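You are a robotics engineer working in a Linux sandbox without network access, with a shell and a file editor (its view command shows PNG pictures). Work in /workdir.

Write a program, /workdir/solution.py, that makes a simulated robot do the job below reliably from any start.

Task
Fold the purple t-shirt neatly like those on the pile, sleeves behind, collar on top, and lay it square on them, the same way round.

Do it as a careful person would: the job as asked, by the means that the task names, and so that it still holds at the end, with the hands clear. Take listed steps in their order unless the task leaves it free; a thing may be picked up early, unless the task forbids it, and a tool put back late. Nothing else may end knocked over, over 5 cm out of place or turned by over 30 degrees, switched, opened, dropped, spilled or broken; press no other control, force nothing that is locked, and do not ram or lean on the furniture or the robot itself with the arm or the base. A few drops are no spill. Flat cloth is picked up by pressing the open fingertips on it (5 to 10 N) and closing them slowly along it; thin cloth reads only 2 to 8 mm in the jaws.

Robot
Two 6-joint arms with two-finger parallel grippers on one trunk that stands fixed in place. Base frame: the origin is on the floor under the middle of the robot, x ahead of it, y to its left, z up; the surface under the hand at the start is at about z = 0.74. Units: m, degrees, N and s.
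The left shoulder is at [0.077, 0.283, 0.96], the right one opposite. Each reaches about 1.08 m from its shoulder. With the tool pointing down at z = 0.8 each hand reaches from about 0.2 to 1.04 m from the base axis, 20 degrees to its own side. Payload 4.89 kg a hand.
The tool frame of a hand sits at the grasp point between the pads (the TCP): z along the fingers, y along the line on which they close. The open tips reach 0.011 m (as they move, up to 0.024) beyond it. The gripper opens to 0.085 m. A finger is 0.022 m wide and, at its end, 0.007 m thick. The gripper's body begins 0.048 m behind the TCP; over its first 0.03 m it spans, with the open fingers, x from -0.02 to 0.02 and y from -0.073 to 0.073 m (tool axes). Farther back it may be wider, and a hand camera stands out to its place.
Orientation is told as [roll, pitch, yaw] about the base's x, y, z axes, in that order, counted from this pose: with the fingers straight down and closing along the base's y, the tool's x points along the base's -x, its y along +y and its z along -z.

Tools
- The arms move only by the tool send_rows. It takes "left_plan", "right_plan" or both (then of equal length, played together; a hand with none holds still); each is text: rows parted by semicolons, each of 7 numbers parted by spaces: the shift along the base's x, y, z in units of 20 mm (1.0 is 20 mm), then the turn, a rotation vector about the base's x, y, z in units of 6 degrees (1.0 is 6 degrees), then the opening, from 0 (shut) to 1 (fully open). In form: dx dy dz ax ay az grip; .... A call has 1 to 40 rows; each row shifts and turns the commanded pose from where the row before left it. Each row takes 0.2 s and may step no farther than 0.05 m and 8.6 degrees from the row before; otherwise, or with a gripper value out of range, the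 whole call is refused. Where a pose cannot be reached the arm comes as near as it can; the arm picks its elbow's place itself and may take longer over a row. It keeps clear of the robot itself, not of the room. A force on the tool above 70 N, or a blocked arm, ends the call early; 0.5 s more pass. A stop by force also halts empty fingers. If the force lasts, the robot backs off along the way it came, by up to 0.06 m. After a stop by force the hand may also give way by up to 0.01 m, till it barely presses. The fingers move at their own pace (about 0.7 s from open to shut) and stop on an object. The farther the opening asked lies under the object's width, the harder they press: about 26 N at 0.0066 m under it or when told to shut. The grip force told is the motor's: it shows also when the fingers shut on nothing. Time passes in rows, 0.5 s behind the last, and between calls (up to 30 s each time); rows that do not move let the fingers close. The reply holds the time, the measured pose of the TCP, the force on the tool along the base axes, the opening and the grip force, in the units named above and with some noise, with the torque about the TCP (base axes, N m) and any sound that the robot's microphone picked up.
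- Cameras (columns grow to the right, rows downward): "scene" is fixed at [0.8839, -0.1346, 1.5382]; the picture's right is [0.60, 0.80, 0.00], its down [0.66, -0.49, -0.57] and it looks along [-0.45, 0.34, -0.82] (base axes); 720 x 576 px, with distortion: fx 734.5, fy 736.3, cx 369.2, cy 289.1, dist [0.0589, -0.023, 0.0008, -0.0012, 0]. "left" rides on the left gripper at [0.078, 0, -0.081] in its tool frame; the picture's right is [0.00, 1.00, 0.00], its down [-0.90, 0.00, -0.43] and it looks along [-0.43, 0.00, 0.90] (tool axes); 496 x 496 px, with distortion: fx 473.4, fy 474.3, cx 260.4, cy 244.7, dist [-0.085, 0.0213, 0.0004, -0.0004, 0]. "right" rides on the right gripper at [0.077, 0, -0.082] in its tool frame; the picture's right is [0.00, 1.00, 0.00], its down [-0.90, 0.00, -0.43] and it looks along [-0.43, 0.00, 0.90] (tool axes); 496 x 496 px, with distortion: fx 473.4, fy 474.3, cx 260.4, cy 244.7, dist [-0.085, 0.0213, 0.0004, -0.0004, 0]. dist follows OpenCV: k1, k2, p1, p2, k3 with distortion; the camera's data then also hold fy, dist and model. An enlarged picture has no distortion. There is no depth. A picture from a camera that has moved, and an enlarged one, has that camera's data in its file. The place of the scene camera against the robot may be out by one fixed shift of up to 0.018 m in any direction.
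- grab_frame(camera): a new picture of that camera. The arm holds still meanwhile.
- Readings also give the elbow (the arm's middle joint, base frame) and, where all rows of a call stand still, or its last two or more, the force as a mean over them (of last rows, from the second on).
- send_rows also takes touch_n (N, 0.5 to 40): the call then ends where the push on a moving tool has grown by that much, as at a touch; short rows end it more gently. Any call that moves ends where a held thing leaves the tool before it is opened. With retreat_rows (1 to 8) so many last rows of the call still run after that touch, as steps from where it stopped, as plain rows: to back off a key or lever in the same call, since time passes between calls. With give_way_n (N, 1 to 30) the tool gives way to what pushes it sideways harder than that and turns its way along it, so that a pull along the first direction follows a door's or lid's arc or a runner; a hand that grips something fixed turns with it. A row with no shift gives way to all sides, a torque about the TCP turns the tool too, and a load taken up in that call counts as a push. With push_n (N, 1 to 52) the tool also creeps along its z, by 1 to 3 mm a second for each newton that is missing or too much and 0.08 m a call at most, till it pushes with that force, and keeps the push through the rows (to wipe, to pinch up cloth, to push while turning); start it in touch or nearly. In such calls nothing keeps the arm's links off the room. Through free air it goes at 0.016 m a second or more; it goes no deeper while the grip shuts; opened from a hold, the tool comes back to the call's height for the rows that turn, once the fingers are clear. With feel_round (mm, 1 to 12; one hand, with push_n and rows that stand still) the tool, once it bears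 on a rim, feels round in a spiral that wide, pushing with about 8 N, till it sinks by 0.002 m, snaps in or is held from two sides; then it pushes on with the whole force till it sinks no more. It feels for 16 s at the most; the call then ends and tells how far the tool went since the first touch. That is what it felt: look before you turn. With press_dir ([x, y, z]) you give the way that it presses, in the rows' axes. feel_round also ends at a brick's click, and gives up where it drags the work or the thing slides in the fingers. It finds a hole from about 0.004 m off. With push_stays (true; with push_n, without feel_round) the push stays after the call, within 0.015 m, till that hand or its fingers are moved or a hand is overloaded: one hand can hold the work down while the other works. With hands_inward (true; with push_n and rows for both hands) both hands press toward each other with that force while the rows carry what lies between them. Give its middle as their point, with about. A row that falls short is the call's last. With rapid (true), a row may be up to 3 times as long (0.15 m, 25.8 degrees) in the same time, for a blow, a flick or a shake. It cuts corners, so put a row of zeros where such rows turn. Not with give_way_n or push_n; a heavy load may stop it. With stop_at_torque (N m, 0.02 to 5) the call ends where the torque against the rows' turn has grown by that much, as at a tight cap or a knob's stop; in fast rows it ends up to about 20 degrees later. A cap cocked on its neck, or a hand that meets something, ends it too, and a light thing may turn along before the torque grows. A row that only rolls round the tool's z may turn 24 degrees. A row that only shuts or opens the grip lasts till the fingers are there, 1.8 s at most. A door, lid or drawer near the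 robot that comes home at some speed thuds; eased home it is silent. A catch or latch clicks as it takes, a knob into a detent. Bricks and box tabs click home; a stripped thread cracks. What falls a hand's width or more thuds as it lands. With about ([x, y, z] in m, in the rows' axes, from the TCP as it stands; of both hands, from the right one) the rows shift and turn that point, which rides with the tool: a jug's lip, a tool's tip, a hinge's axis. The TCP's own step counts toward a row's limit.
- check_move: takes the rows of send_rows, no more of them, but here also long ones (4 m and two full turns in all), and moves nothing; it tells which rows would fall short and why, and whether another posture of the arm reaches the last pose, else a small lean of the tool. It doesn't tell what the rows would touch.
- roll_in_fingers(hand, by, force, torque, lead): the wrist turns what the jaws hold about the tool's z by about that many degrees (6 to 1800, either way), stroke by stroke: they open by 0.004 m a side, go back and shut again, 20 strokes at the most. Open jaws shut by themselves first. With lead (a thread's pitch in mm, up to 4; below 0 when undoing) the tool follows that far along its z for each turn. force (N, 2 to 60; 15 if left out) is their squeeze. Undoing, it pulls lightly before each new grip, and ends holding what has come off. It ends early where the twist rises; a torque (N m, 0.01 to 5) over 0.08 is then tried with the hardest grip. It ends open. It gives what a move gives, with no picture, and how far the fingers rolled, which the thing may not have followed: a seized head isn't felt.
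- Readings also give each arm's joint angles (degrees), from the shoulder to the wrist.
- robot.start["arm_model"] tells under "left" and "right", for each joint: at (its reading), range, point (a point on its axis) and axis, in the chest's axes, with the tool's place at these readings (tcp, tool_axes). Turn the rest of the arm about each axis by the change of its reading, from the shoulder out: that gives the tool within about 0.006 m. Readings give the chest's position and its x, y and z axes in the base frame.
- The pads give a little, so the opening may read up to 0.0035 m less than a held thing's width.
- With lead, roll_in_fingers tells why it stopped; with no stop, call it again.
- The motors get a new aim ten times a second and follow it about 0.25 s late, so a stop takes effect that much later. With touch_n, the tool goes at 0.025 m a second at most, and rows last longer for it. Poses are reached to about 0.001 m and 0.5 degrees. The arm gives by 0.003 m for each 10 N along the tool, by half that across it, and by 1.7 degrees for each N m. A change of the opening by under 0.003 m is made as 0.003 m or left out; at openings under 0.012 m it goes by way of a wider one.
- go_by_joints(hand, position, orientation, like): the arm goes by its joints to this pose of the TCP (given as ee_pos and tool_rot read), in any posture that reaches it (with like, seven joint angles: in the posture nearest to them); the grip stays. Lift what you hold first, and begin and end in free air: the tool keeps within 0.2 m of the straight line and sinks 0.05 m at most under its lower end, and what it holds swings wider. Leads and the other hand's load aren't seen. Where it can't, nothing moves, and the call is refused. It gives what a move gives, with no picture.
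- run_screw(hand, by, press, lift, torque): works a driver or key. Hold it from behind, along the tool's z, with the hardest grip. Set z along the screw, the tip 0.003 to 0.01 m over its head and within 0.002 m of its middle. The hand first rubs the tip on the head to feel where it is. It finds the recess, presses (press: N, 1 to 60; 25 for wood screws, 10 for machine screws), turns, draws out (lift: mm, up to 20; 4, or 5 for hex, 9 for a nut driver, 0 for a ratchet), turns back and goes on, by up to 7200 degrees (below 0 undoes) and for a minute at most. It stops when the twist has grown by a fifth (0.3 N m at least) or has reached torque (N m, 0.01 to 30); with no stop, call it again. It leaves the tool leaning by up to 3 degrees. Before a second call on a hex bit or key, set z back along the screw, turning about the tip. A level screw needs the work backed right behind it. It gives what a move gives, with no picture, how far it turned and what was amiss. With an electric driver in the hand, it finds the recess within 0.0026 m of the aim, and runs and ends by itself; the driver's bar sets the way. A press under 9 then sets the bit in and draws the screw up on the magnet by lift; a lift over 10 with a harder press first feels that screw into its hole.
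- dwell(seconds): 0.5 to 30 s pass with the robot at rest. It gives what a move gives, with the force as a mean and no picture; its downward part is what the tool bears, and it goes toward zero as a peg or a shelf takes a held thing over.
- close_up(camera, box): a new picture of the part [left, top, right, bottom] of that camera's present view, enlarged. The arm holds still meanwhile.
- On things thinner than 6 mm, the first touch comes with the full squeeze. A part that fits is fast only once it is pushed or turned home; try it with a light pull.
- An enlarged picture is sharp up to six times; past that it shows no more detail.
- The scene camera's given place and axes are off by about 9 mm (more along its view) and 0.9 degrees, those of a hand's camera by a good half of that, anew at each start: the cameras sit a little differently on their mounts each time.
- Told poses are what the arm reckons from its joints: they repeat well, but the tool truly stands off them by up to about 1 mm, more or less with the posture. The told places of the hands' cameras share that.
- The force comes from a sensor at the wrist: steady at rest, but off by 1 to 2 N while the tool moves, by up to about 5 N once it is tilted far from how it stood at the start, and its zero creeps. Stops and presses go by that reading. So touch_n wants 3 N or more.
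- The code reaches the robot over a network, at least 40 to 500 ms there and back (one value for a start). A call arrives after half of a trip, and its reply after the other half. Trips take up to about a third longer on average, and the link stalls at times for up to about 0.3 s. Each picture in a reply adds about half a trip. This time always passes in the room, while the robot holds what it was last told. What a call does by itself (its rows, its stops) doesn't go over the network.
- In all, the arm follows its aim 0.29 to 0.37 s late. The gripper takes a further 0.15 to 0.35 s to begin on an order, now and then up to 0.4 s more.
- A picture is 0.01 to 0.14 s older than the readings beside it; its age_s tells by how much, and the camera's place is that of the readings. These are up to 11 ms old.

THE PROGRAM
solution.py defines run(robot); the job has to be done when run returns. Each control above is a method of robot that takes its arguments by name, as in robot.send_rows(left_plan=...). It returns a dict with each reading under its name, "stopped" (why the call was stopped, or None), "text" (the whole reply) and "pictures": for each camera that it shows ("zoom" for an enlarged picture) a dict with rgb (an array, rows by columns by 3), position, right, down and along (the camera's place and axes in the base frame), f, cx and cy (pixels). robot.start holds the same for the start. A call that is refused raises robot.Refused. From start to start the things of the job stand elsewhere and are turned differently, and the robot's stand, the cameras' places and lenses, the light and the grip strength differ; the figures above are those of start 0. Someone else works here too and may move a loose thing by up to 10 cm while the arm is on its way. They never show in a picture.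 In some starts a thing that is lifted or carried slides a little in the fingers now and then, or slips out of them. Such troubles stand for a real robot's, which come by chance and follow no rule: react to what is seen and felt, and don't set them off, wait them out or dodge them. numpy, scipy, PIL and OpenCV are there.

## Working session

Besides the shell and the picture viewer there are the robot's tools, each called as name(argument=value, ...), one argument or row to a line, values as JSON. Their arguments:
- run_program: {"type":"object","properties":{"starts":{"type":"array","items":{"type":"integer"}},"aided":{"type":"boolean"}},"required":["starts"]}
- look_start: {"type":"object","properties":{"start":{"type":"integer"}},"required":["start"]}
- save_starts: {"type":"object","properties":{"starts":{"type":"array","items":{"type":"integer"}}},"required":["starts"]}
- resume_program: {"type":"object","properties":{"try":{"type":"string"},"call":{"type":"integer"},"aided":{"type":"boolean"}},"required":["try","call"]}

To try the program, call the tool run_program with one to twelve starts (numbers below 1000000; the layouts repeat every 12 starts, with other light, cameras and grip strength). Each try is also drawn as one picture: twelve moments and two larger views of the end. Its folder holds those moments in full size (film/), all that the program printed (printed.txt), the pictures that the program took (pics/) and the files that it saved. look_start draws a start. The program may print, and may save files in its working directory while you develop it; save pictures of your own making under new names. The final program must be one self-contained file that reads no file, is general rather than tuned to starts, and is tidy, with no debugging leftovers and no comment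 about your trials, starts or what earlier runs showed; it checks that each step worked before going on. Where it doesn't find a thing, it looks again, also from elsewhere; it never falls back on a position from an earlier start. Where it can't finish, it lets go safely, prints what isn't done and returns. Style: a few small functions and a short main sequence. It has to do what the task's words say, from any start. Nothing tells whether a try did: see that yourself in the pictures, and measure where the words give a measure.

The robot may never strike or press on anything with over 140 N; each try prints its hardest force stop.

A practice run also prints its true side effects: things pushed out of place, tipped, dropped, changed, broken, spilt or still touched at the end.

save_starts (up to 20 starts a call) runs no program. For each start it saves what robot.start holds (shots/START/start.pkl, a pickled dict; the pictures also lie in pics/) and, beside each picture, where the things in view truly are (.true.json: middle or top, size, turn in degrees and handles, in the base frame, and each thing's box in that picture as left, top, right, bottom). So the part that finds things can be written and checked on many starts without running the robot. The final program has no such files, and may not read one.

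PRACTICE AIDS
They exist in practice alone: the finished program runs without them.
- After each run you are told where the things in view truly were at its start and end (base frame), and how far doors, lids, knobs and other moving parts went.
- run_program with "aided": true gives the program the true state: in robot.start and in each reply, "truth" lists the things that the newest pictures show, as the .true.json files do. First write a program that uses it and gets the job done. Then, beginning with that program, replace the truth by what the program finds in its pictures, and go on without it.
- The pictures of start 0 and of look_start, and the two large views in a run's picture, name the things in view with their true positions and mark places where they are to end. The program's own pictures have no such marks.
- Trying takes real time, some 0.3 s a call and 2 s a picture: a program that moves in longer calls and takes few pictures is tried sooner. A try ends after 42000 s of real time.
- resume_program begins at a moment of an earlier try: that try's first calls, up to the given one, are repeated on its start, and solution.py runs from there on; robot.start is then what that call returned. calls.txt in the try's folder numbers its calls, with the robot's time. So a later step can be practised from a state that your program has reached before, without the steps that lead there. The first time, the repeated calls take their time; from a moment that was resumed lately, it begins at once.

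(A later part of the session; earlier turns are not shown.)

View /tmp/a.png

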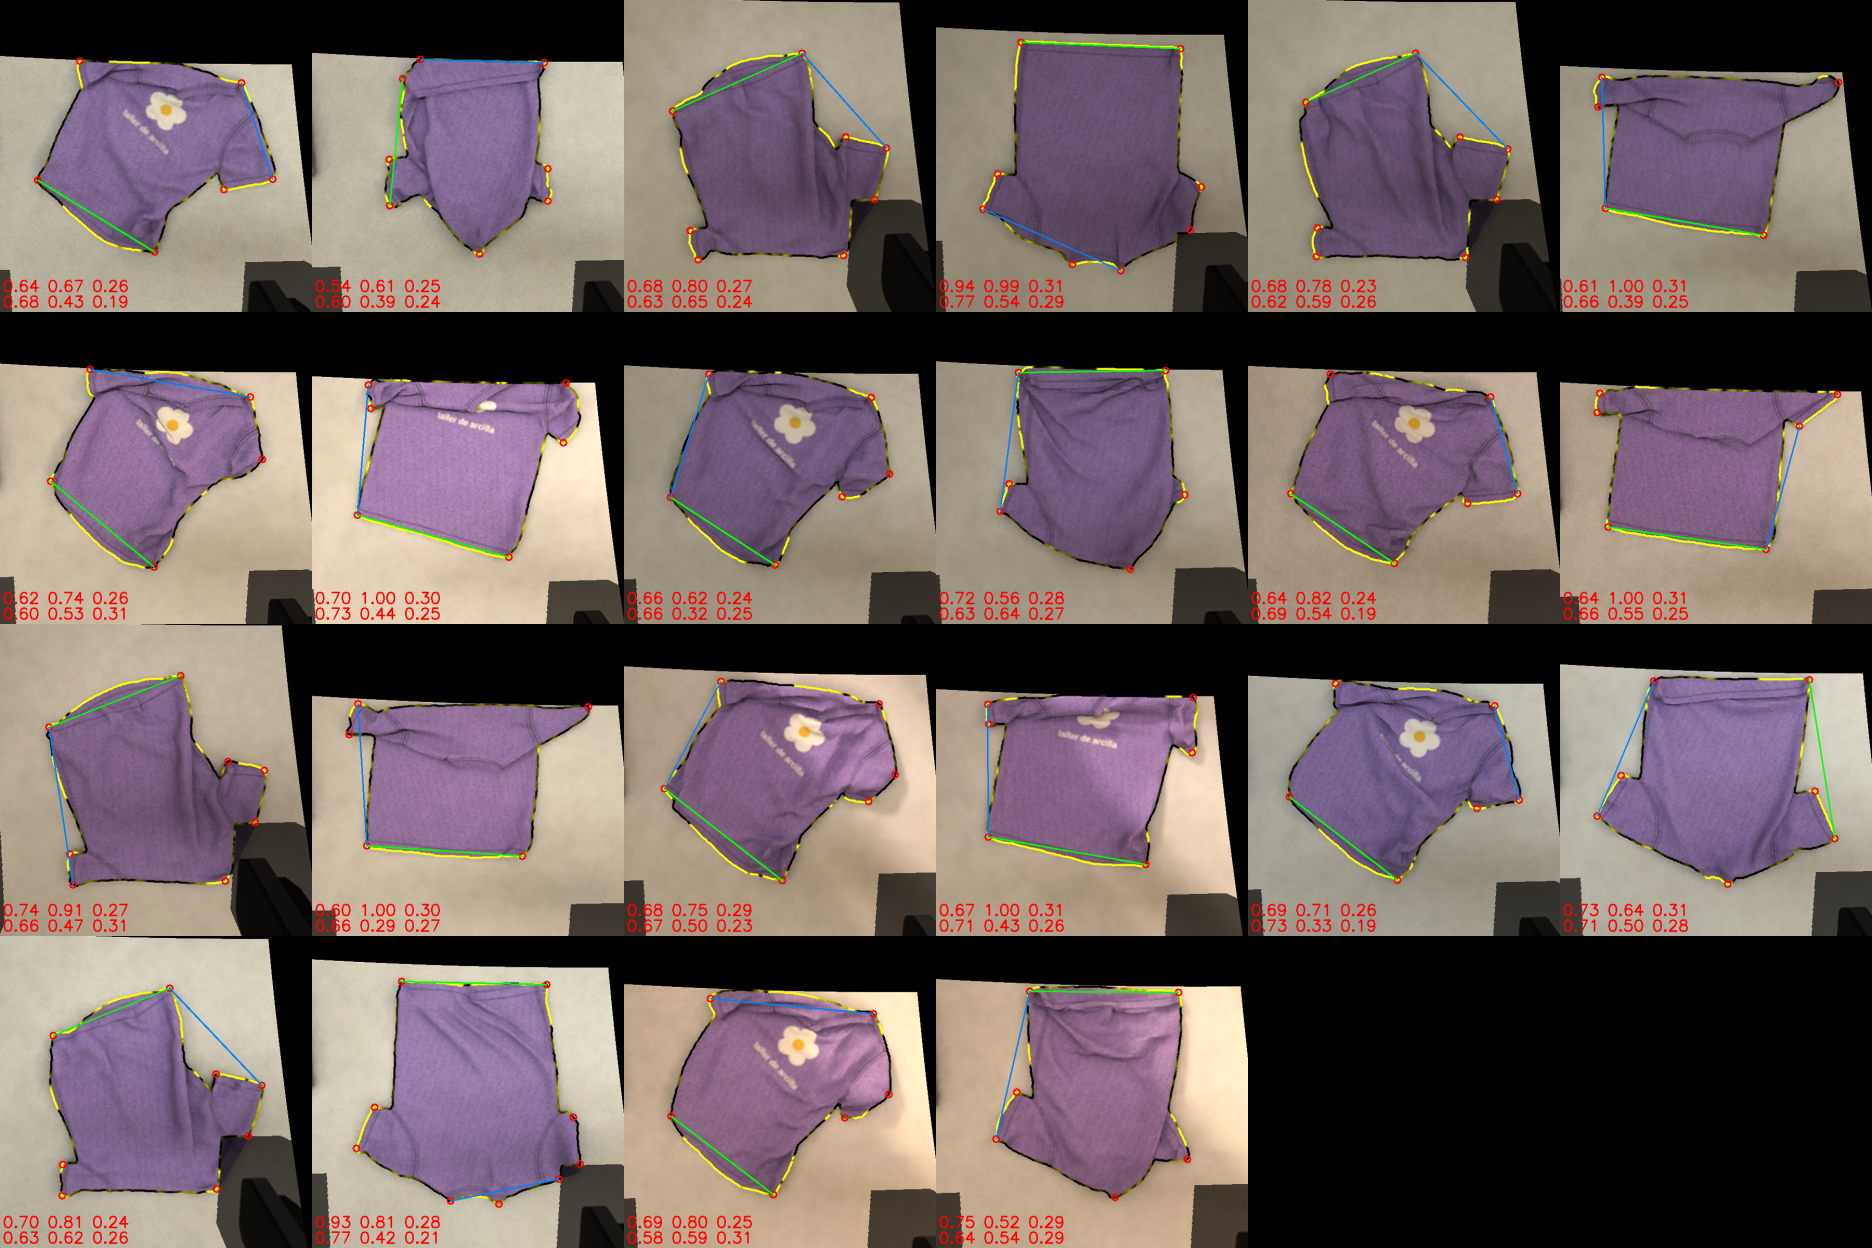

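```bash
cd /workdir; ls; ls dev runs; cat dev/p1_motion.py
```

```text
dev
pics
runs
shots
solution.py
start0
dev:
cal.py
e1.py
e2.py
e3.py
e4.py
e5.py
fake.py
lib0.py
lib1.py
mont.py
p1_motion.py
p2_vision.py
t.py
t_vis.py
vis.py

runs:
002_start0
003_start0
003_start12
003_start24
003_start36
003_start48
003_start60
004_start0
004_start108
004_start12
004_start120
004_start132
004_start24
004_start36
004_start48
004_start60
004_start72
004_start84
004_start96
005_start1
005_start10
005_start11
005_start144
005_start2
005_start3
005_start4
005_start5
005_start6
005_start7
005_start8
005_start9
006_start0
"""Spread the loose purple t-shirt, fold it like those on the pile and lay it on them."""
import itertools
from collections import namedtuple

import cv2
import numpy as np
from scipy.ndimage import binary_fill_holes, gaussian_filter1d
from scipy.optimize import least_squares
from scipy.spatial.transform import Rotation

HANDS = ("left", "right")
SIDE = {"left": 1, "right": -1}
SHOULDER = {hand: np.array([0.06, 0.42 * SIDE[hand], 0.96]) for hand in HANDS}
UP = np.array([0.0, 0.0, 1.0])
TABLE = 0.74
TIPS = 0.024        # how far nearly shut fingertips reach beyond the TCP
STROKE = 0.085      # opening of the jaws at grip 1
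REACH = 0.795       # longest distance from shoulder to wrist that is asked of an arm


class Mishap(Exception):
    """A step did not have the effect that it should have."""


def unit(v):
    return np.asarray(v, float) / np.linalg.norm(v)


def left_of(v):
    return np.array([-v[1], v[0]])


def bearing(v):
    return np.degrees(np.arctan2(v[1], v[0]))


def heading(degrees):
    return np.array([np.cos(np.radians(degrees)), np.sin(np.radians(degrees))])


# ------------------------------------------------------------------ arms

def pose(xy, z, yaw, grip, tilt=(0, 0)):
    """A hand's pose. The fingers lean from straight down toward `tilt`, by its length in degrees."""
    return np.array([xy[0], xy[1], z, yaw, tilt[0], tilt[1], grip], float)


def turn_of(p):
    return Rotation.from_rotvec([p[5], -p[4], 0], degrees=True) * Rotation.from_euler("z", p[3], degrees=True)


def arm_span(hand, p):
    """Distance from the shoulder to the first wrist joint at this pose."""
    fingers = turn_of(p).apply(-UP)
    wrist = p[:3] - 0.242 * fingers - SHOULDER[hand]
    offset = np.degrees(np.arcsin(min(1.0, 0.134 / np.linalg.norm(wrist[:2]))))
    normal = np.append(left_of(heading(bearing(wrist) + SIDE[hand] * offset)), 0)
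    wrist -= 0.1 * unit(np.cross(fingers, normal))
    return np.linalg.norm(wrist - normal * (wrist @ normal))


def leaned(hand, p):
    """The pose with the fingers leaning outward as little as it takes to reach it."""
    p, outward = p.copy(), unit(p[:2] - SHOULDER[hand][:2])
    while arm_span(hand, p) > REACH and p[4:6] @ outward < 65:
        p[4:6] += outward
    return p


class Arms:
    """Moves the hands through poses and keeps the latest readings."""

    def __init__(self, robot):
        self.robot, self.readings = robot, dict(robot.start)
        self.grip = dict.fromkeys(HANDS, 1.0)

    def turn(self, hand):
        return Rotation.from_euler("xyz", self.readings[hand + "_tool_rot"], degrees=True)

    def at(self, hand):
        place, turn = self.readings[hand + "_ee_pos"], self.turn(hand)
        fingers = turn.apply(-UP)
        tilt = fingers[:2] * np.degrees(1 / np.sinc(np.arccos(min(1.0, -fingers[2])) / np.pi))
        p = pose(place, place[2], 0, self.grip[hand], tilt)
        p[3] = (turn_of(p).inv() * turn).as_rotvec(degrees=True)[2]
        return p

    def holds(self, hand):
        return self.grip[hand] == 0 and self.readings[hand + "_gripper_width"] > 0.0008

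    def move(self, paths, step=0.047, **options):
        """Take the hands together through their lists of poses, each leg in one row or more."""
        rows = {hand: [self.at(hand)] for hand in paths}
        for leg in zip(*paths.values()):
            legs = {hand: (rows[hand][-1], goal) for hand, goal in zip(paths, leg)}
            count = max(1, *(int(np.ceil(np.linalg.norm(b[:3] - a[:3]) / step)) for a, b in legs.values()))
            for count in range(count, count + 80):
                part = {hand: [leaned(hand, p) for p in np.linspace(a, b, count + 1)[1:]]
                        for hand, (a, b) in legs.items()}
                if all(np.linalg.norm(np.diff([rows[hand][-1]] + part[hand], axis=0)[:, 3:6], axis=1).max() < 8.2
                       for hand in paths):
                    break
            for hand in paths:
                rows[hand] += part[hand]
        for first in range(0, len(rows[hand]) - 1, 40):
            plans = {hand + "_plan": self.plan(rows[hand][first:first + 41]) for hand in paths}
            self.readings.update(self.robot.send_rows(**plans, **options))
            self.grip.update({hand: rows[hand][first:first + 41][-1][6] for hand in paths})
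            stopped = self.readings["stopped"]
            if stopped and "as much as was asked" in stopped:
                return
            if stopped:
                raise Mishap(stopped)
        if any(np.linalg.norm(self.at(hand)[:3] - rows[hand][-1][:3]) > 0.03 for hand in paths):
            raise Mishap("a hand fell short of its goal")

    @staticmethod
    def plan(poses):
        rows = [[*(b[:3] - a[:3]) / 0.02, *(turn_of(b) * turn_of(a).inv()).as_rotvec(degrees=True) / 6, b[6]]
                for a, b in zip(poses, poses[1:])]
        return "; ".join(" ".join(f"{v:.4f}" for v in row) for row in rows)
```

```bash
cd /workdir; cat dev/p2_vision.py
```

```text
# ------------------------------------------------------------------ cameras

CELL = 0.001                        # maps of the table: rows run along x, columns along y
ORIGIN = np.array([0.1, -1.15])
MAP_SHAPE = (1150, 1950)

View = namedtuple("View", "rgb seen purple")


def places(cells):
    return ORIGIN + CELL * np.asarray(cells, float)


def cells(points):
    return np.clip(np.round((np.asarray(points) - ORIGIN) / CELL).astype(int), 0, np.array(MAP_SHAPE) - 1)


def grown(mask, margin):
    return cv2.distanceTransform(np.uint8(~mask), cv2.DIST_L2, 3) <= margin / CELL


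def filled(polygon):
    return cv2.fillPoly(np.zeros(MAP_SHAPE, np.uint8), [np.int32(cells(polygon)[:, ::-1])], 1) > 0


def axes(picture):
    return np.array([picture["right"], picture["down"], picture["along"]])


def lens(picture):
    matrix = [[picture["f"], 0, picture["cx"]], [0, picture["fy"], picture["cy"]], [0, 0, 1]]
    return np.array(matrix), np.asarray(picture["dist"], float)


def corrected(picture, error):
    """The picture with its camera shifted and turned in its own axes."""
    right, down, along = Rotation.from_rotvec(error[3:]).as_matrix() @ axes(picture)
    return dict(picture, position=picture["position"] + error[:3] @ axes(picture), right=right, down=down, along=along)


def finger_mask(picture, hand_pose, width):
    """The pixels that the fingers leave free."""
    free = np.full(picture["rgb"].shape[:2], 255, np.uint8)
    for side in (-1, 1):
        box = [(x, side * (width / 2 + y), -z) for x in (-0.016, 0.016)
               for y, z in ((-0.004, 0.028), (0.016, 0.028), (-0.004, -0.03), (0.05, -0.02))]
        rays = (turn_of(hand_pose).apply(box) + hand_pose[:3] - picture["position"]) @ axes(picture).T
        pixels = (rays / rays[:, 2:]) @ lens(picture)[0][:2].T
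        cv2.fillConvexPoly(free, cv2.convexHull(np.int32(pixels)), 0)
    return free


def top_view(picture, height):
    """The picture as a map of the level plane at this height."""
    to_ray = axes(picture) @ np.column_stack([(0, CELL, 0), (CELL, 0, 0), np.append(ORIGIN, height) - picture["position"]])
    u, v = cv2.initUndistortRectifyMap(*lens(picture), None, np.linalg.inv(to_ray), MAP_SHAPE[::-1], cv2.CV_32FC1)
    red, green, blue = cv2.split(np.log(cv2.GaussianBlur(np.float32(picture["rgb"]), (0, 0), 0.8) + 6))
    magenta = red + blue - 2 * green
    magenta -= np.percentile(magenta[(picture["free"] > 0) & (green > np.percentile(green, 70))], 30)
    purple = np.float32((magenta > 0.2) & (blue > red - 0.25))
    seen = cv2.remap(picture["free"], u, v, cv2.INTER_LINEAR) == 255
    return View(cv2.remap(picture["rgb"], u, v, cv2.INTER_CUBIC), seen, seen & (cv2.remap(purple, u, v, cv2.INTER_LINEAR) > 0.5))


def mosaic(pictures, height):
    """One map from several pictures; the earlier ones count where they overlap."""
    rgb, seen, purple = top_view(pictures[0], height)
    for picture in pictures[1:]:
        view = top_view(picture, height)
        new = view.seen & ~seen
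        rgb[new], seen[new], purple[new] = view.rgb[new], True, view.purple[new]
    return View(rgb, seen, purple)


def features(picture):
    grey = cv2.GaussianBlur(cv2.cvtColor(picture["rgb"], cv2.COLOR_RGB2GRAY), (0, 0), 0.7)
    sift = cv2.SIFT_create(1500, contrastThreshold=0.02, enable_precise_upscale=True)
    keys, descriptors = sift.detectAndCompute(cv2.createCLAHE(3, (4, 4)).apply(grey), picture["free"])
    rays = cv2.undistortPoints(np.array([[key.pt] for key in keys]), *lens(picture))[:, 0]
    return np.column_stack([rays, np.ones(len(rays))]), descriptors


def crossing(a, b, rays_a, rays_b):
    """By how much matched rays of two pictures miss each other, where, and how far off."""
    da, db, base = rays_a @ axes(a), rays_b @ axes(b), b["position"] - a["position"]
    normal = np.cross(da, db)
    size = np.linalg.norm(normal, axis=1)
    along_a, along_b = (np.sum(np.cross(base, d) * normal, axis=1) / size ** 2 for d in (db, da))
    return normal @ base / size, a["position"] + da * along_a[:, None], np.hypot(along_a, along_b)


def mounting_error(pictures):
    """The correction of a hand camera that makes its pictures agree, and how many matches bear it out."""
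    found, pairs = [features(picture) for picture in pictures], []
    for i, j in itertools.combinations(range(len(pictures)), 2):
        matches = [(a.queryIdx, a.trainIdx) for a, b in cv2.BFMatcher().knnMatch(found[i][1], found[j][1], 2)
                   if a.distance < 0.8 * b.distance]
        if matches:
            rays_a, rays_b = (found[k][0][index] for k, index in zip((i, j), np.transpose(matches)))
            miss, point, distance = crossing(pictures[i], pictures[j], rays_a, rays_b)
            good = (abs(miss) < 0.025) & (abs(point[:, 2] - TABLE - 0.03) < 0.09)
            pairs.append((i, j, rays_a[good], rays_b[good], pictures[i]["f"] / distance[good]))
    spread = np.repeat([0.004, 0.008], 3)

    def misses(x):
        moved = [corrected(picture, x * spread) for picture in pictures]
        return np.concatenate([crossing(moved[i], moved[j], a, b)[0] * scale for i, j, a, b, scale in pairs] + [x / 2])

    fit = least_squares(misses, least_squares(misses, np.zeros(6), loss="soft_l1").x, loss="cauchy", f_scale=0.5)
    return fit.x * spread, np.sum(abs(fit.fun) < 1)


# ------------------------------------------------------------------ shapes on the table

class Frame(namedtuple("Frame", "origin axis")):
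    """Coordinates on the table: along a shirt toward its collar, and to the left of that."""

    def world(self, local):
        return self.origin + np.asarray(local) @ [self.axis, left_of(self.axis)]

    def local(self, world):
        return (np.asarray(world) - self.origin) @ np.transpose([self.axis, left_of(self.axis)])


class Pile(namedtuple("Pile", "frame length width")):
    def outline(self):
        return self.frame.world(np.array([(-1, -1), (-1, 1), (1, 1), (1, -1)]) * (self.length / 2, self.width / 2))


def blobs(mask, least):
    """The connected parts of a mask with at least this area, the largest first."""
    _, labels, stats, _ = cv2.connectedComponentsWithStats(np.uint8(mask))
    areas = stats[:, cv2.CC_STAT_AREA] * CELL ** 2
    return [labels == i for i in np.argsort(-areas) if i and areas[i] >= least]


def solid(mask):
    """The mask without specks and holes."""
    mask = cv2.morphologyEx(np.uint8(mask), cv2.MORPH_OPEN, np.ones((3, 3), np.uint8))
    outlines = cv2.findContours(mask, cv2.RETR_EXTERNAL, cv2.CHAIN_APPROX_NONE)[0]
    return cv2.drawContours(np.zeros_like(mask), [c for c in outlines if len(c) > 150], -1, 1, -1) > 0


def points_of(mask):
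    return places(np.argwhere(mask))


def outline(mask):
    """The rim of a blob, counterclockwise, a point every 2 mm."""
    rim = max(cv2.findContours(np.uint8(mask), cv2.RETR_EXTERNAL, cv2.CHAIN_APPROX_NONE)[0], key=len)
    rim = gaussian_filter1d(places(rim[:, 0, ::-1]), 2, axis=0, mode="wrap")
    rim = rim if cv2.contourArea(np.float32(rim), oriented=True) > 0 else rim[::-1]
    run = np.append(0, np.cumsum(np.linalg.norm(np.diff(rim, axis=0), axis=1)))
    return np.column_stack([np.interp(np.arange(0, run[-1], 0.002), run, c) for c in rim.T])


def flowers(view, region):
    """The orange centres of the prints within a region."""
    red, green, blue = cv2.split(np.float32(view.rgb) + 6)
    orange = region & (red > 2 * blue) & (green > 1.4 * blue)
    return [points_of(blob).mean(axis=0) for blob in blobs(orange, 0.00008)]


def box_around(points, axis, swing):
    """The tightest box around points whose length lies within `swing` degrees of `axis`."""
    best = None
    for angle in bearing(axis) + np.arange(-swing, swing + 0.1, 0.5):
        low, high = np.percentile(Frame(np.zeros(2), heading(angle)).local(points), [0.5, 99.5], axis=0)
        if best is None or np.prod(high - low) < best[0]:
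            best = np.prod(high - low), Frame(Frame(np.zeros(2), heading(angle)).world((low + high) / 2), heading(angle)), high - low
    return best[1], *best[2]


def read_folded(view, flower):
    """The folded shirt around a flower, as a Pile, and how well it fills its box."""
    cloth = solid(view.purple)
    light = points_of(cloth & ~view.purple & ~grown(~cloth, 0.003)) - flower
    script = light[abs(np.linalg.norm(light, axis=1) - 0.072) < 0.022]
    if len(script) < 50:
        return None, 0
    frame = Frame(flower, -unit(script.mean(axis=0)))
    points = points_of(cloth)[::7]
    for margin in (0.02, 0.008):
        local = frame.local(points)
        near = (abs(local[:, 0] - 0.03) < 0.115 + margin) & (abs(local[:, 1]) < 0.095 + margin)
        box, length, width = box_around(points[near], frame.axis, 12)
        frame = Frame(flower, box.axis)
    return Pile(box, length, width), near.sum() * 7 * CELL ** 2 / (length * width)


def table_edge(view, start, direction):
    """How far the table goes from a point, along the base's x or y: to the first sharp straight edge."""
    level = np.log(cv2.GaussianBlur(np.float32(view.rgb).mean(axis=2), (0, 0), 1.5) + 6)
    level[~view.seen | grown(view.purple, 0.02)] = np.nan
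    run = np.arange(0, 0.9, 0.002)
    grid = np.stack(np.meshgrid(run, np.arange(-0.2, 0.2, 0.004), indexing="ij"), axis=-1)
    rows, columns = np.moveaxis(cells(Frame(start, np.asarray(direction, float)).world(grid)), -1, 0)
    steps = level[rows[:-5], columns[:-5]] - level[rows[5:], columns[5:]]
    for distance, step, seen in zip(run, steps, view.seen[rows, columns]):
        step = step[~np.isnan(step)]
        if seen.mean() < 0.1 or len(step) > 20 and np.median(step) > 0.3:
            break
    return distance + 0.005


# ------------------------------------------------------------------ reading the loose shirt

LENGTH, HALF_WIDTH = 0.43, 0.155
HALF_SHAPE = [(0, HALF_WIDTH), (0.255, HALF_WIDTH), (0.25, 0.19), (0.335, 0.23), (0.39, 0.118), (LENGTH, 0.05), (0.415, 0.02)]
SHAPE = np.array(HALF_SHAPE + [(a, -b) for a, b in reversed(HALF_SHAPE)])

Corner = namedtuple("Corner", "index place inward angle")


def corners(rim):
    """The convex corners of a rim."""
    back, ahead = (np.roll(rim, shift, axis=0) - rim for shift in (14, -14))
    angle = (bearing(back.T) - bearing(ahead.T)) % 360
    sharpest = np.min([np.roll(angle, shift) for shift in range(-12, 13)], axis=0)
    return [Corner(i, rim[i], heading(bearing(ahead[i]) + angle[i] / 2), angle[i])
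            for i in np.flatnonzero((angle == sharpest) & (angle < 145))]


def stitching(view, rim):
    """For each point of a rim, how clearly a thin dark line runs beside it as on a hem."""
    grey = np.log(np.float32(view.rgb).mean(axis=2) + 6)
    along = np.roll(rim, -5, axis=0) - np.roll(rim, 5, axis=0)
    inward = left_of(along.T).T / np.linalg.norm(along, axis=1)[:, None]
    depths = np.arange(0.005, 0.0285, 0.001)
    rows, columns = np.moveaxis(np.float32((rim[:, None] + depths[:, None] * inward[:, None] - ORIGIN) / CELL), -1, 0)
    band = gaussian_filter1d(cv2.remap(grey, columns, rows, cv2.INTER_LINEAR), 4, axis=0, mode="wrap")
    dips = np.minimum(band[:, :-8], band[:, 8:]) - band[:, 4:-4]
    return np.clip(dips[:, 2:-3].max(axis=1) / 0.05, 0, 1)


def overlap(mask, frame, shape=SHAPE):
    model = filled(frame.world(shape))
    return np.sum(mask & model) / np.sum(mask | model)


def hem_candidates(view, shirt):
    """Pairs of corners that could be the ends of the hem, the likeliest first, with their scores."""
    rim = outline(shirt)
    stitches, found = stitching(view, rim), []
    for a, b in itertools.permutations(corners(rim), 2):
        span, between = np.linalg.norm(b.place - a.place), np.arange(a.index, a.index + (b.index - a.index) % len(rim)) % len(rim)
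        if 0.17 < span < 0.335 and 0.002 * len(between) < min(0.37, 1.35 * span):
            frame = Frame((a.place + b.place) / 2, left_of(unit(b.place - a.place)))
            found.append((overlap(shirt, frame), stitches[between].mean(), span, a, b, frame))
    return found
```

```bash
cd /workdir; cat dev/lib1.py; cat dev/e3.py; cat dev/e4.py; cat dev/fake.py; cat dev/t_vis.py; cat dev/mont.py
```

```text
import time, json, pickle, os
import numpy as np, cv2
from scipy.spatial.transform import Rotation as Rot
HANDS=("left","right")
BASE={"left":np.array([0.06,0.42,0.96]),"right":np.array([0.06,-0.42,0.96])}
UP=np.array([0,0,1.])
LOG=None
def log(*a):
    global LOG
    if LOG is None: LOG=open("log.txt","a")
    print(*a,file=LOG,flush=True)
def ori(yaw=0,pitch=0,roll=0): return Rot.from_euler("xyz",[roll,pitch,yaw],degrees=True)
def stretch_of(h,p,R):
    z=R.apply(-UP); w=p-0.242*z-BASE[h]
    a=np.arctan2(w[1],w[0])+np.sign(BASE[h][1])*np.arcsin(min(1,0.134/np.hypot(w[0],w[1])))
    n=np.array([-np.sin(a),np.cos(a),0]); ax=np.cross(z,n); ax/=np.linalg.norm(ax)
    w=w-0.1*ax
    return np.linalg.norm(w-n*(w@n))
def leaned(h,p,R,limit=0.795):
    d=p-BASE[h]; axis=np.cross(d,UP); axis/=np.linalg.norm(axis)
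    for t in np.radians(np.arange(0,70,1.0)):
        Q=Rot.from_rotvec(axis*t)*R
        if stretch_of(h,p,Q)<=limit: break
    return Q
def project(pic,P):
    P=np.asarray(P,float)-pic['position']
    z=P@pic['along']; z=np.where(z>1e-3,z,np.nan)
    x=P@pic['right']/z; y=P@pic['down']/z
    k1,k2,p1,p2,k3=pic.get('dist',np.zeros(5)); r=x*x+y*y
    r=np.where(r<1.5,r,np.nan)
    s=1+r*(k1+r*(k2+r*k3))
    return np.stack([pic['cx']+pic['f']*(x*s+2*p1*x*y+p2*(r+2*x*x)),pic['cy']+pic.get('fy',pic['f'])*(y*s+p1*(r+2*y*y)+2*p2*x*y)],-1)
class Rig:
    def __init__(s,robot):
        s.robot=robot; s.state=dict(robot.start); s.n=0
        s.aim={h:(s.pos(h),s.rot(h),1.0 if s.state[h+"_gripper_width"]>0.07 else 0.0) for h in HANDS}
        s.t0=time.time(); s.truth=None
    def pos(s,h): return np.array(s.state[h+"_ee_pos"],float)
    def rot(s,h): return Rot.from_euler("xyz",s.state[h+"_tool_rot"],degrees=True)
    def took(s,r,what=""):
        s.state.update(r); s.n+=1
        st=s.state
        extra=[l for l in r["text"].split("\n") if not l.startswith(("left_","right_","chest","clock","left joints","right joints"))]
        log(f"[{s.n} {what} t={st['clock']} real={time.time()-s.t0:.0f}]",*[f"{h[0]}: {np.round(st[h+'_ee_pos'],3).tolist()} {np.round(st[h+'_tool_rot']).astype(int).tolist()} F={st[h+'_wrist_force']} w={st[h+'_gripper_width']}" for h in HANDS],*extra)
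        return r
    def rows(s,poses,**kw):
        n=len(next(iter(poses.values())))
        last={h:(s.pos(h),s.rot(h)) for h in poses}
        for a in range(0,n,40):
            args={}
            for h,seq in poses.items():
                p,R=last[h]; out=[]
                for q,Q,g in seq[a:a+40]:
                    d=(np.array(q)-p)/0.02; w=(Q*R.inv()).as_rotvec(degrees=True)/6
                    out.append(" ".join(f"{v:.4f}" for v in [*d,*w,g])); p,R=np.array(q),Q
                last[h]=(p,R); args[h+"_plan"]="; ".join(out)
            r=s.took(s.robot.send_rows(**args,**kw),f"rows{len(out)}")
            if r["stopped"]: break
        return r
    def move(s,speed=0.047,hold=0,turn=7.5,**goals):
        kw={k:goals.pop(k) for k in list(goals) if k not in HANDS}
        goals={h:(g if isinstance(g,list) else [g]) for h,g in goals.items()}
        poses={h:[] for h in goals}; cur={h:(s.pos(h),s.aim[h][1],s.aim[h][2]) for h in goals}
        prev={h:(s.pos(h),s.rot(h)) for h in goals}
        for i in range(len(next(iter(goals.values())))):
            nxt={}
            for h in goals:
                g=tuple(goals[h][i])+(None,)*3
                nxt[h]=tuple(cur[h][k] if g[k] is None else (np.array(g[k],float) if k==0 else g[k]) for k in range(3))
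            def at(h,t):
                p=cur[h][0]+(nxt[h][0]-cur[h][0])*t
                R=Rot.from_rotvec((nxt[h][1]*cur[h][1].inv()).as_rotvec()*t)*cur[h][1]
                return p,leaned(h,p,R),cur[h][2]+(nxt[h][2]-cur[h][2])*t
            n=max(1,*[int(np.ceil(np.linalg.norm(nxt[h][0]-cur[h][0])/speed)) for h in goals])
            while True:
                seg={h:[at(h,k/n) for k in range(1,n+1)] for h in goals}
                worst=max(np.degrees((b[1]*a[1].inv()).magnitude()) for h in goals for a,b in zip([prev[h]]+seg[h],seg[h]))
                if worst<=turn+0.9 or n>80: break
                n=max(n+1,int(n*worst/(turn+0.9)))
            for h in goals: poses[h]+=seg[h]; prev[h]=seg[h][-1]
            cur=nxt
        for h in goals: poses[h]+=[poses[h][-1]]*hold; s.aim[h]=cur[h]
        return s.rows(poses,**kw)
    def look(s,cam,tag=None):
        r=s.robot.grab_frame(camera=cam); s.state.update(r); s.n+=1
        for t in (r.get("truth") or []):
            if t.get("name")=="purple t-shirt": s.truth=t
        t=s.truth
        log(f"[{s.n} look {cam} {tag} real={time.time()-s.t0:.0f}]", t and {k:t[k] for k in ("own_corners","neck","lies_open")})
        pic=r["pictures"][cam]
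        if tag:
            cv2.imwrite(f"v{s.n:03d}_{tag}.png",pic["rgb"][:,:,::-1])
            json.dump({**{k:(v.tolist() if hasattr(v,"tolist") else v) for k,v in pic.items() if k!="rgb"},"truth":t},open(f"v{s.n:03d}_{tag}.json","w"))
        return pic
def pinch(g,P,w=0.45,z=0.7640):
    for h,(p,yaw) in P.items(): pass
    g.move(**{h:[((*p,0.87),ori(yaw),w)] for h,(p,yaw) in P.items()})
    g.move(**{h:[((*p,0.785),),((*p,z+0.006),),((*p,z),),((*p,z-0.0003),None,w)]+[((*p,z+0.0003*(i%2)+0.0003*i),None,w*(1-i/4)) for i in range(1,5)] for h,(p,yaw) in P.items()},hold=1)
def lay(g,gap,yc,x0,x1,top,fling=False):
    s={"left":1,"right":-1}
    d=np.sign(x1-x0)
    if fling:
        g.move(**{h:((0.42,yc+s[h]*gap/2,top),) for h in HANDS})
        g.move(**{h:[((0.72,yc+s[h]*gap/2,top-0.03),),(None,),((0.60,yc+s[h]*gap/2,0.88),),((x1+0.06,yc+s[h]*gap/2,0.80),)] for h in HANDS},speed=0.145,turn=20,rapid=True)
        g.move(**{h:[((x1,yc+s[h]*gap/2,0.775),)] for h in HANDS})
    else:
        g.move(**{h:[((x0,yc+s[h]*gap/2,top),),((x1-d*0.06,yc+s[h]*gap/2,0.80),),((x1,yc+s[h]*gap/2,0.775),)] for h in HANDS})
    g.move(**{h:[(g.pos(h)+[0,0,0.001],None,0.5),(g.pos(h)+[0,0,0.002],),(g.pos(h)+[0,0,0.003],),(g.pos(h)+[0,0,0.004],),(g.pos(h)+[d*0.02,0,0.1],)] for h in HANDS})
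def survey(g,tag):
    g.move(left=((0.58,0.15,1.33),ori(0,20),1),right=((0.45,-0.3,1.1),ori(0),1))
    g.look("left",tag)
def tauten(g,gap,yc,x,top):
    s={"left":1,"right":-1}
    g.move(**{h:[(g.pos(h)+[0,0,0.1],),((x,yc+s[h]*gap/2,top),ori(0) if abs(g.aim[h][1].as_euler("xyz",degrees=True)[2])<50 else ori(np.sign(g.aim[h][1].as_euler("xyz",degrees=True)[2])*45))] for h in HANDS})
    g.move(**{h:(g.pos(h)+[0,s[h]*0.08,0],) for h in HANDS},touch_n=3)
    return g.pos("left")[1]-g.pos("right")[1]
def run(robot):
    k=int(os.getcwd().split("start")[-1])//12
    g=Rig(robot)
    A=((0.775,0.040),0); B=((0.598,0.190),45)
    g.move(left=((*B[0],0.87),ori(B[1]),0.45))
    pinch(g,dict(left=B,right=A))
    gap=tauten(g,0.25,0.15,0.6,1.22)
    g.look("scene","hang")
    mode=k%3
    if mode==0: lay(g,gap,0.15,0.88,0.42,1.20)
    if mode==1: lay(g,gap,0.15,0.40,0.86,1.20)
    if mode==2: lay(g,gap,0.15,0.88,0.42,1.20,True)
    survey(g,"flat1")
    c=np.array(g.truth["own_corners"])[:,:2]; mid=c.mean(0)
    if k//3%2==0: pts=c[:2]
    else: pts=c[2:]
    pts=pts[np.argsort(-pts[:,1])]
    gap=np.linalg.norm(pts[0]-pts[1])
    if gap<0.15: return
    yaw=np.degrees(np.arctan2(*(pts[0]-pts[1])[::-1]))-90
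    pinch(g,dict(left=(pts[0],yaw),right=(pts[1],yaw)))
    gap=tauten(g,gap-0.02,0.15,0.6,1.22)
    g.look("scene","hang")
    lay(g,gap,0.15,0.88,0.42,1.20,k>=6)
    survey(g,"flat2")
def mount(g,h):
    pic=g.robot.start["pictures"][h]; st=g.robot.start
    R=Rot.from_euler("xyz",st[h+"_tool_rot"],degrees=True)
    return R.inv().apply(pic["position"]-st[h+"_ee_pos"])
def view_pose(g,h,target,height,back=0.12,yaw=0):
    target=np.array([*target[:2],0.74]); eye=target+ori(yaw).apply([-back,0,height])
    for i in range(60):
        d=ori(yaw).inv().apply(target-eye); d/=np.linalg.norm(d)
        R=ori(yaw,25.5-np.degrees(np.arctan2(d[0],-d[2])))
        R=Rot.from_rotvec(ori(yaw).apply([np.arcsin(d[1]),0,0]))*R
        p=eye-R.apply(mount(g,h))
        if stretch_of(h,p,R)<0.79: break
        e=BASE[h]+[0.2,0,0.2]-eye; eye=eye+0.01*e/np.linalg.norm(e)
    return p,R,1.0
def run(robot):
    g=Rig(robot)
    T={t["name"]:np.array(t["centre"]) for t in robot.start["truth"][::-1]}
    heap=T["purple t-shirt"]
    g.move(left=view_pose(g,"left",(0.66,0.27),0.68,0.2),right=view_pose(g,"right",(0.66,-0.3),0.68,0.2))
    g.look("left","survL"); g.look("right","survR")
    for h,o in (("left","right"),("right","left")):
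        park=((0.42,0.42 if o=="left" else min(-0.33,heap[1]-0.36),1.15),ori(0),1.0)
        g.move(**{o:park})
        for i,(yaw,height,back) in enumerate(((0,0.6,0.05),(55,0.36,0.1),(0,0.33,0.22),(-55,0.36,0.1),(0,0.33,0.0))):
            g.move(**{h:view_pose(g,h,heap,height,back,yaw)})
            g.look(h,f"cal{h}{i}")
    pile=T.get("folded purple t-shirt")
    if pile is None: pile=np.array([0.55,-0.3,0.77])
    for i,(height,back) in enumerate(((0.5,0.03),(0.4,0.15))):
        g.move(right=view_pose(g,"right",pile,height,back)); g.look("right",f"pile{i}")
    json.dump(robot.start["truth"],open("truth.json","w"))
    for h,pts in (("right",[(0.48,0.17),(0.8,0.0)]),("left",[(0.5,0.2),(0.82,0.2)])):
        for p in pts:
            if np.linalg.norm(heap[:2]-p)<0.22 or np.linalg.norm(pile[:2]-p)<0.22: continue
            g.move(**{h:[((*p,0.95),ori(0),0.45),((*p,0.775),)]})
            g.move(**{h:((*p,0.755),)},touch_n=5)
            r=g.took(robot.dwell(seconds=0.5)); log("touch",h,r[h+"_ee_pos"],r[h+"_tool_rot"],r[h+"_mean force"])
            g.move(**{h:((*p,0.95),)})
        g.move(**{h:((0.42,0.42 if h=="left" else -0.33,1.15),ori(0),1.0)})
    g.move(left=((0.55,0.25,0.95),ori(-90),0.45),right=((0.55,-0.05,0.95),ori(90),0.45))
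    r=robot.check_move(left_plan=";".join(["0 -0.25 0 0 0 0 0.45"]*24),right_plan=";".join(["0 0.25 0 0 0 0 0.45"]*24)); log(r["text"])
    g.move(left=((0.55,0.25,0.95),ori(0),0.45),right=((0.55,-0.05,0.95),ori(0),0.45))
    r=robot.check_move(left_plan=";".join(["0 -0.25 0 0 0 0 0.45"]*24),right_plan=";".join(["0 0.25 0 0 0 0 0.45"]*24)); log(r["text"])
    g.move(left=((0.55,0.18,0.95),ori(-90),0.45),right=((0.55,0.02,0.95),ori(90),0.45))
    g.look("left","close")
    g.move(left=((0.55,0.165,0.95),),right=((0.55,0.035,0.95),),speed=0.005)
import pickle, numpy as np, sys, os
from scipy.spatial.transform import Rotation as Rot
class Fake:
    class Refused(Exception): pass
    def __init__(s,n=0,truth=None):
        s.start=pickle.load(open(f'/workdir/shots/{n}/start.pkl','rb')); s.st=dict(s.start); s.truth=truth; s.hook=None
    def send_rows(s,left_plan=None,right_plan=None,**kw):
        ns=set()
        for h,plan in (("left",left_plan),("right",right_plan)):
            if not plan: continue
            rows=np.array([[float(v) for v in r.split()] for r in plan.split(";")]); ns.add(len(rows))
            k=3 if kw.get("rapid") else 1
            assert len(rows)<=40
            assert np.linalg.norm(rows[:,:3],axis=1).max()*0.02<=0.05*k,(h,rows)
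            assert np.linalg.norm(rows[:,3:6],axis=1).max()*6<=8.6*k,(h,rows)
            assert rows[:,6].min()>=0 and rows[:,6].max()<=1
            p=np.array(s.st[h+"_ee_pos"]); R=Rot.from_euler("xyz",s.st[h+"_tool_rot"],degrees=True)
            for r in rows:
                p=p+r[:3]*0.02; R=Rot.from_rotvec(r[3:6]*6,degrees=True)*R
                if s.hook: s.hook(h,p,R)
            s.st[h+"_ee_pos"]=p.round(4).tolist(); s.st[h+"_tool_rot"]=R.as_euler("xyz",degrees=True).round(1).tolist(); s.st[h+"_gripper_width"]=max(0.004,rows[-1,6]*0.085)
        assert len(ns)==1
        s.st["clock"]=round(s.st["clock"]+0.2*ns.pop()+0.7,1)
        return dict(s.st,stopped=None,text="",pictures={})
    def grab_frame(s,camera): return dict(s.st,truth=s.truth,text="")
import glob, json, sys, time
exec(open('p1_motion.py').read()+open('p2_vision.py').read())
def load(path):
    d=json.load(open(path+'.json')); d={k:(np.array(v,float) if isinstance(v,list) else v) for k,v in d.items()}
    d['rgb']=cv2.imread(path+'.png')[:,:,::-1].copy()
    if 'hand_pose' in d: d['free']=finger_mask(d,d['hand_pose'],d['width']); return d
    A=axes(d); zt=0.9025*A[2]-0.43*A[1]; yt=A[0]; xt=np.cross(yt,zt)
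    tcp=d['position']-0.078*xt+0.081*zt
    class R: start={'left_ee_pos':tcp,'left_tool_rot':Rotation.from_matrix(np.column_stack([-xt,yt,-zt])).as_euler('xyz',degrees=True)}
    d['free']=finger_mask(d,Arms(R).at('left'),0.085)
    return d
def crop(im,mask,size=600):
    c=np.argwhere(mask); c=((c.min(0)+c.max(0))//2)
    im=np.pad(im,((size,size),(size,size),(0,0))); return im[c[0]+size//2:c[0]+size*3//2,c[1]+size//2:c[1]+size*3//2]
def pt(p): return tuple(int(v) for v in cells(p)[::-1])
def sheet(ims,cols,scale,name='/tmp/a.png'):
    ims=[cv2.resize(m,None,fx=scale,fy=scale,interpolation=cv2.INTER_AREA) for m in ims]
    while len(ims)%cols: ims.append(ims[0]*0)
    cv2.imwrite(name,np.vstack([np.hstack(ims[i:i+cols]) for i in range(0,len(ims),cols)])[:,:,::-1])
if __name__=="__main__":
  for s in (144,1,2,3,4,5,6,7,8,9,10,11):
    d=f'../runs/005_start{s}/'; t=time.time()
    E={h:mounting_error([load(f[:-4]) for f in sorted(glob.glob(d+f'v*cal{h}*.png'))]) for h in HANDS}
    g=lambda n,h: corrected(load(glob.glob(d+f'v*{n}.png')[0][:-4]),E[h][0])
    v=top_view(g('pile0','right'),0.772); F=flowers(v,solid(v.purple)); pile,fill=read_folded(v,F[0])
    T=[t for t in json.load(open(d+'truth.json')) if 'size' in t and 'fold' in t['name']]; T=max(T,key=lambda t:t['centre'][2])
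    heap=[t for t in json.load(open(d+'truth.json')) if t['name']=='purple t-shirt'][0]['centre'][:2]
    m=mosaic([g('survL','left'),g('survR','right')],TABLE)
    print(s,[E[h][1] for h in HANDS],len(F),'err',np.round(pile.frame.local(T['centre'][:2]),4),round(bearing(pile.frame.axis)-90-T['yaw'],1),'size %.3f %.3f fill %.2f'%(pile.length,pile.width,fill),'near %.3f left %.3f'%(heap[0]-table_edge(m,np.array(heap),(-1,0)),heap[1]+table_edge(m,np.array(heap),(0,1))),'%.1f'%(time.time()-t))
  ims=[]
  for f in sorted(glob.glob('../runs/004_start*/v*flat*.png')):
    p=load(f[:-4]); v=top_view(p,0.745); sh=blobs(solid(v.purple),0.01)[0]; rim=outline(sh); im=v.rgb.copy(); im[~v.seen]//=3
    for q,s_ in zip(rim,stitching(v,rim)): cv2.circle(im,pt(q),2,(int(255*s_),int(255*s_),0),-1)
    for c in corners(rim): cv2.circle(im,pt(c.place),6,(255,0,0),2)
    H=sorted(hem_candidates(v,sh),key=lambda h:-(h[0]+0.5*h[1]))
    for h,col in zip(H[:2],((0,255,0),(0,128,255))): cv2.line(im,pt(h[3].place),pt(h[4].place),col,2)
    im=crop(im,sh).copy()
    for i,h in enumerate(H[:2]): cv2.putText(im,'%.2f %.2f %.2f'%h[:3],(5,560+30*i),0,1,(255,0,0),2)
    ims.append(im)
  sheet(ims,6,0.52)
import sys, cv2, numpy as np, glob
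def mont(files,out,cols=4,h=400,label=True):
    ims=[]
    for f in files:
        m=cv2.imread(f); m=cv2.resize(m,(int(m.shape[1]*h/m.shape[0]),h),interpolation=cv2.INTER_AREA)
        if label: cv2.putText(m,f.split('start')[-1].replace('/pics','').replace('.png','').replace('.jpg',''),(4,14),0,0.45,(0,0,255),1)
        ims.append(m)
    w=max(m.shape[1] for m in ims)
    ims=[np.pad(m,((0,0),(0,w-m.shape[1]),(0,0))) for m in ims]
    while len(ims)%cols: ims.append(np.zeros_like(ims[0]))
    cv2.imwrite(out,np.vstack([np.hstack(ims[i:i+cols]) for i in range(0,len(ims),cols)]))
if __name__=="__main__":
    mont(sys.argv[3:],'/tmp/a.png',int(sys.argv[1]),int(sys.argv[2]))
```

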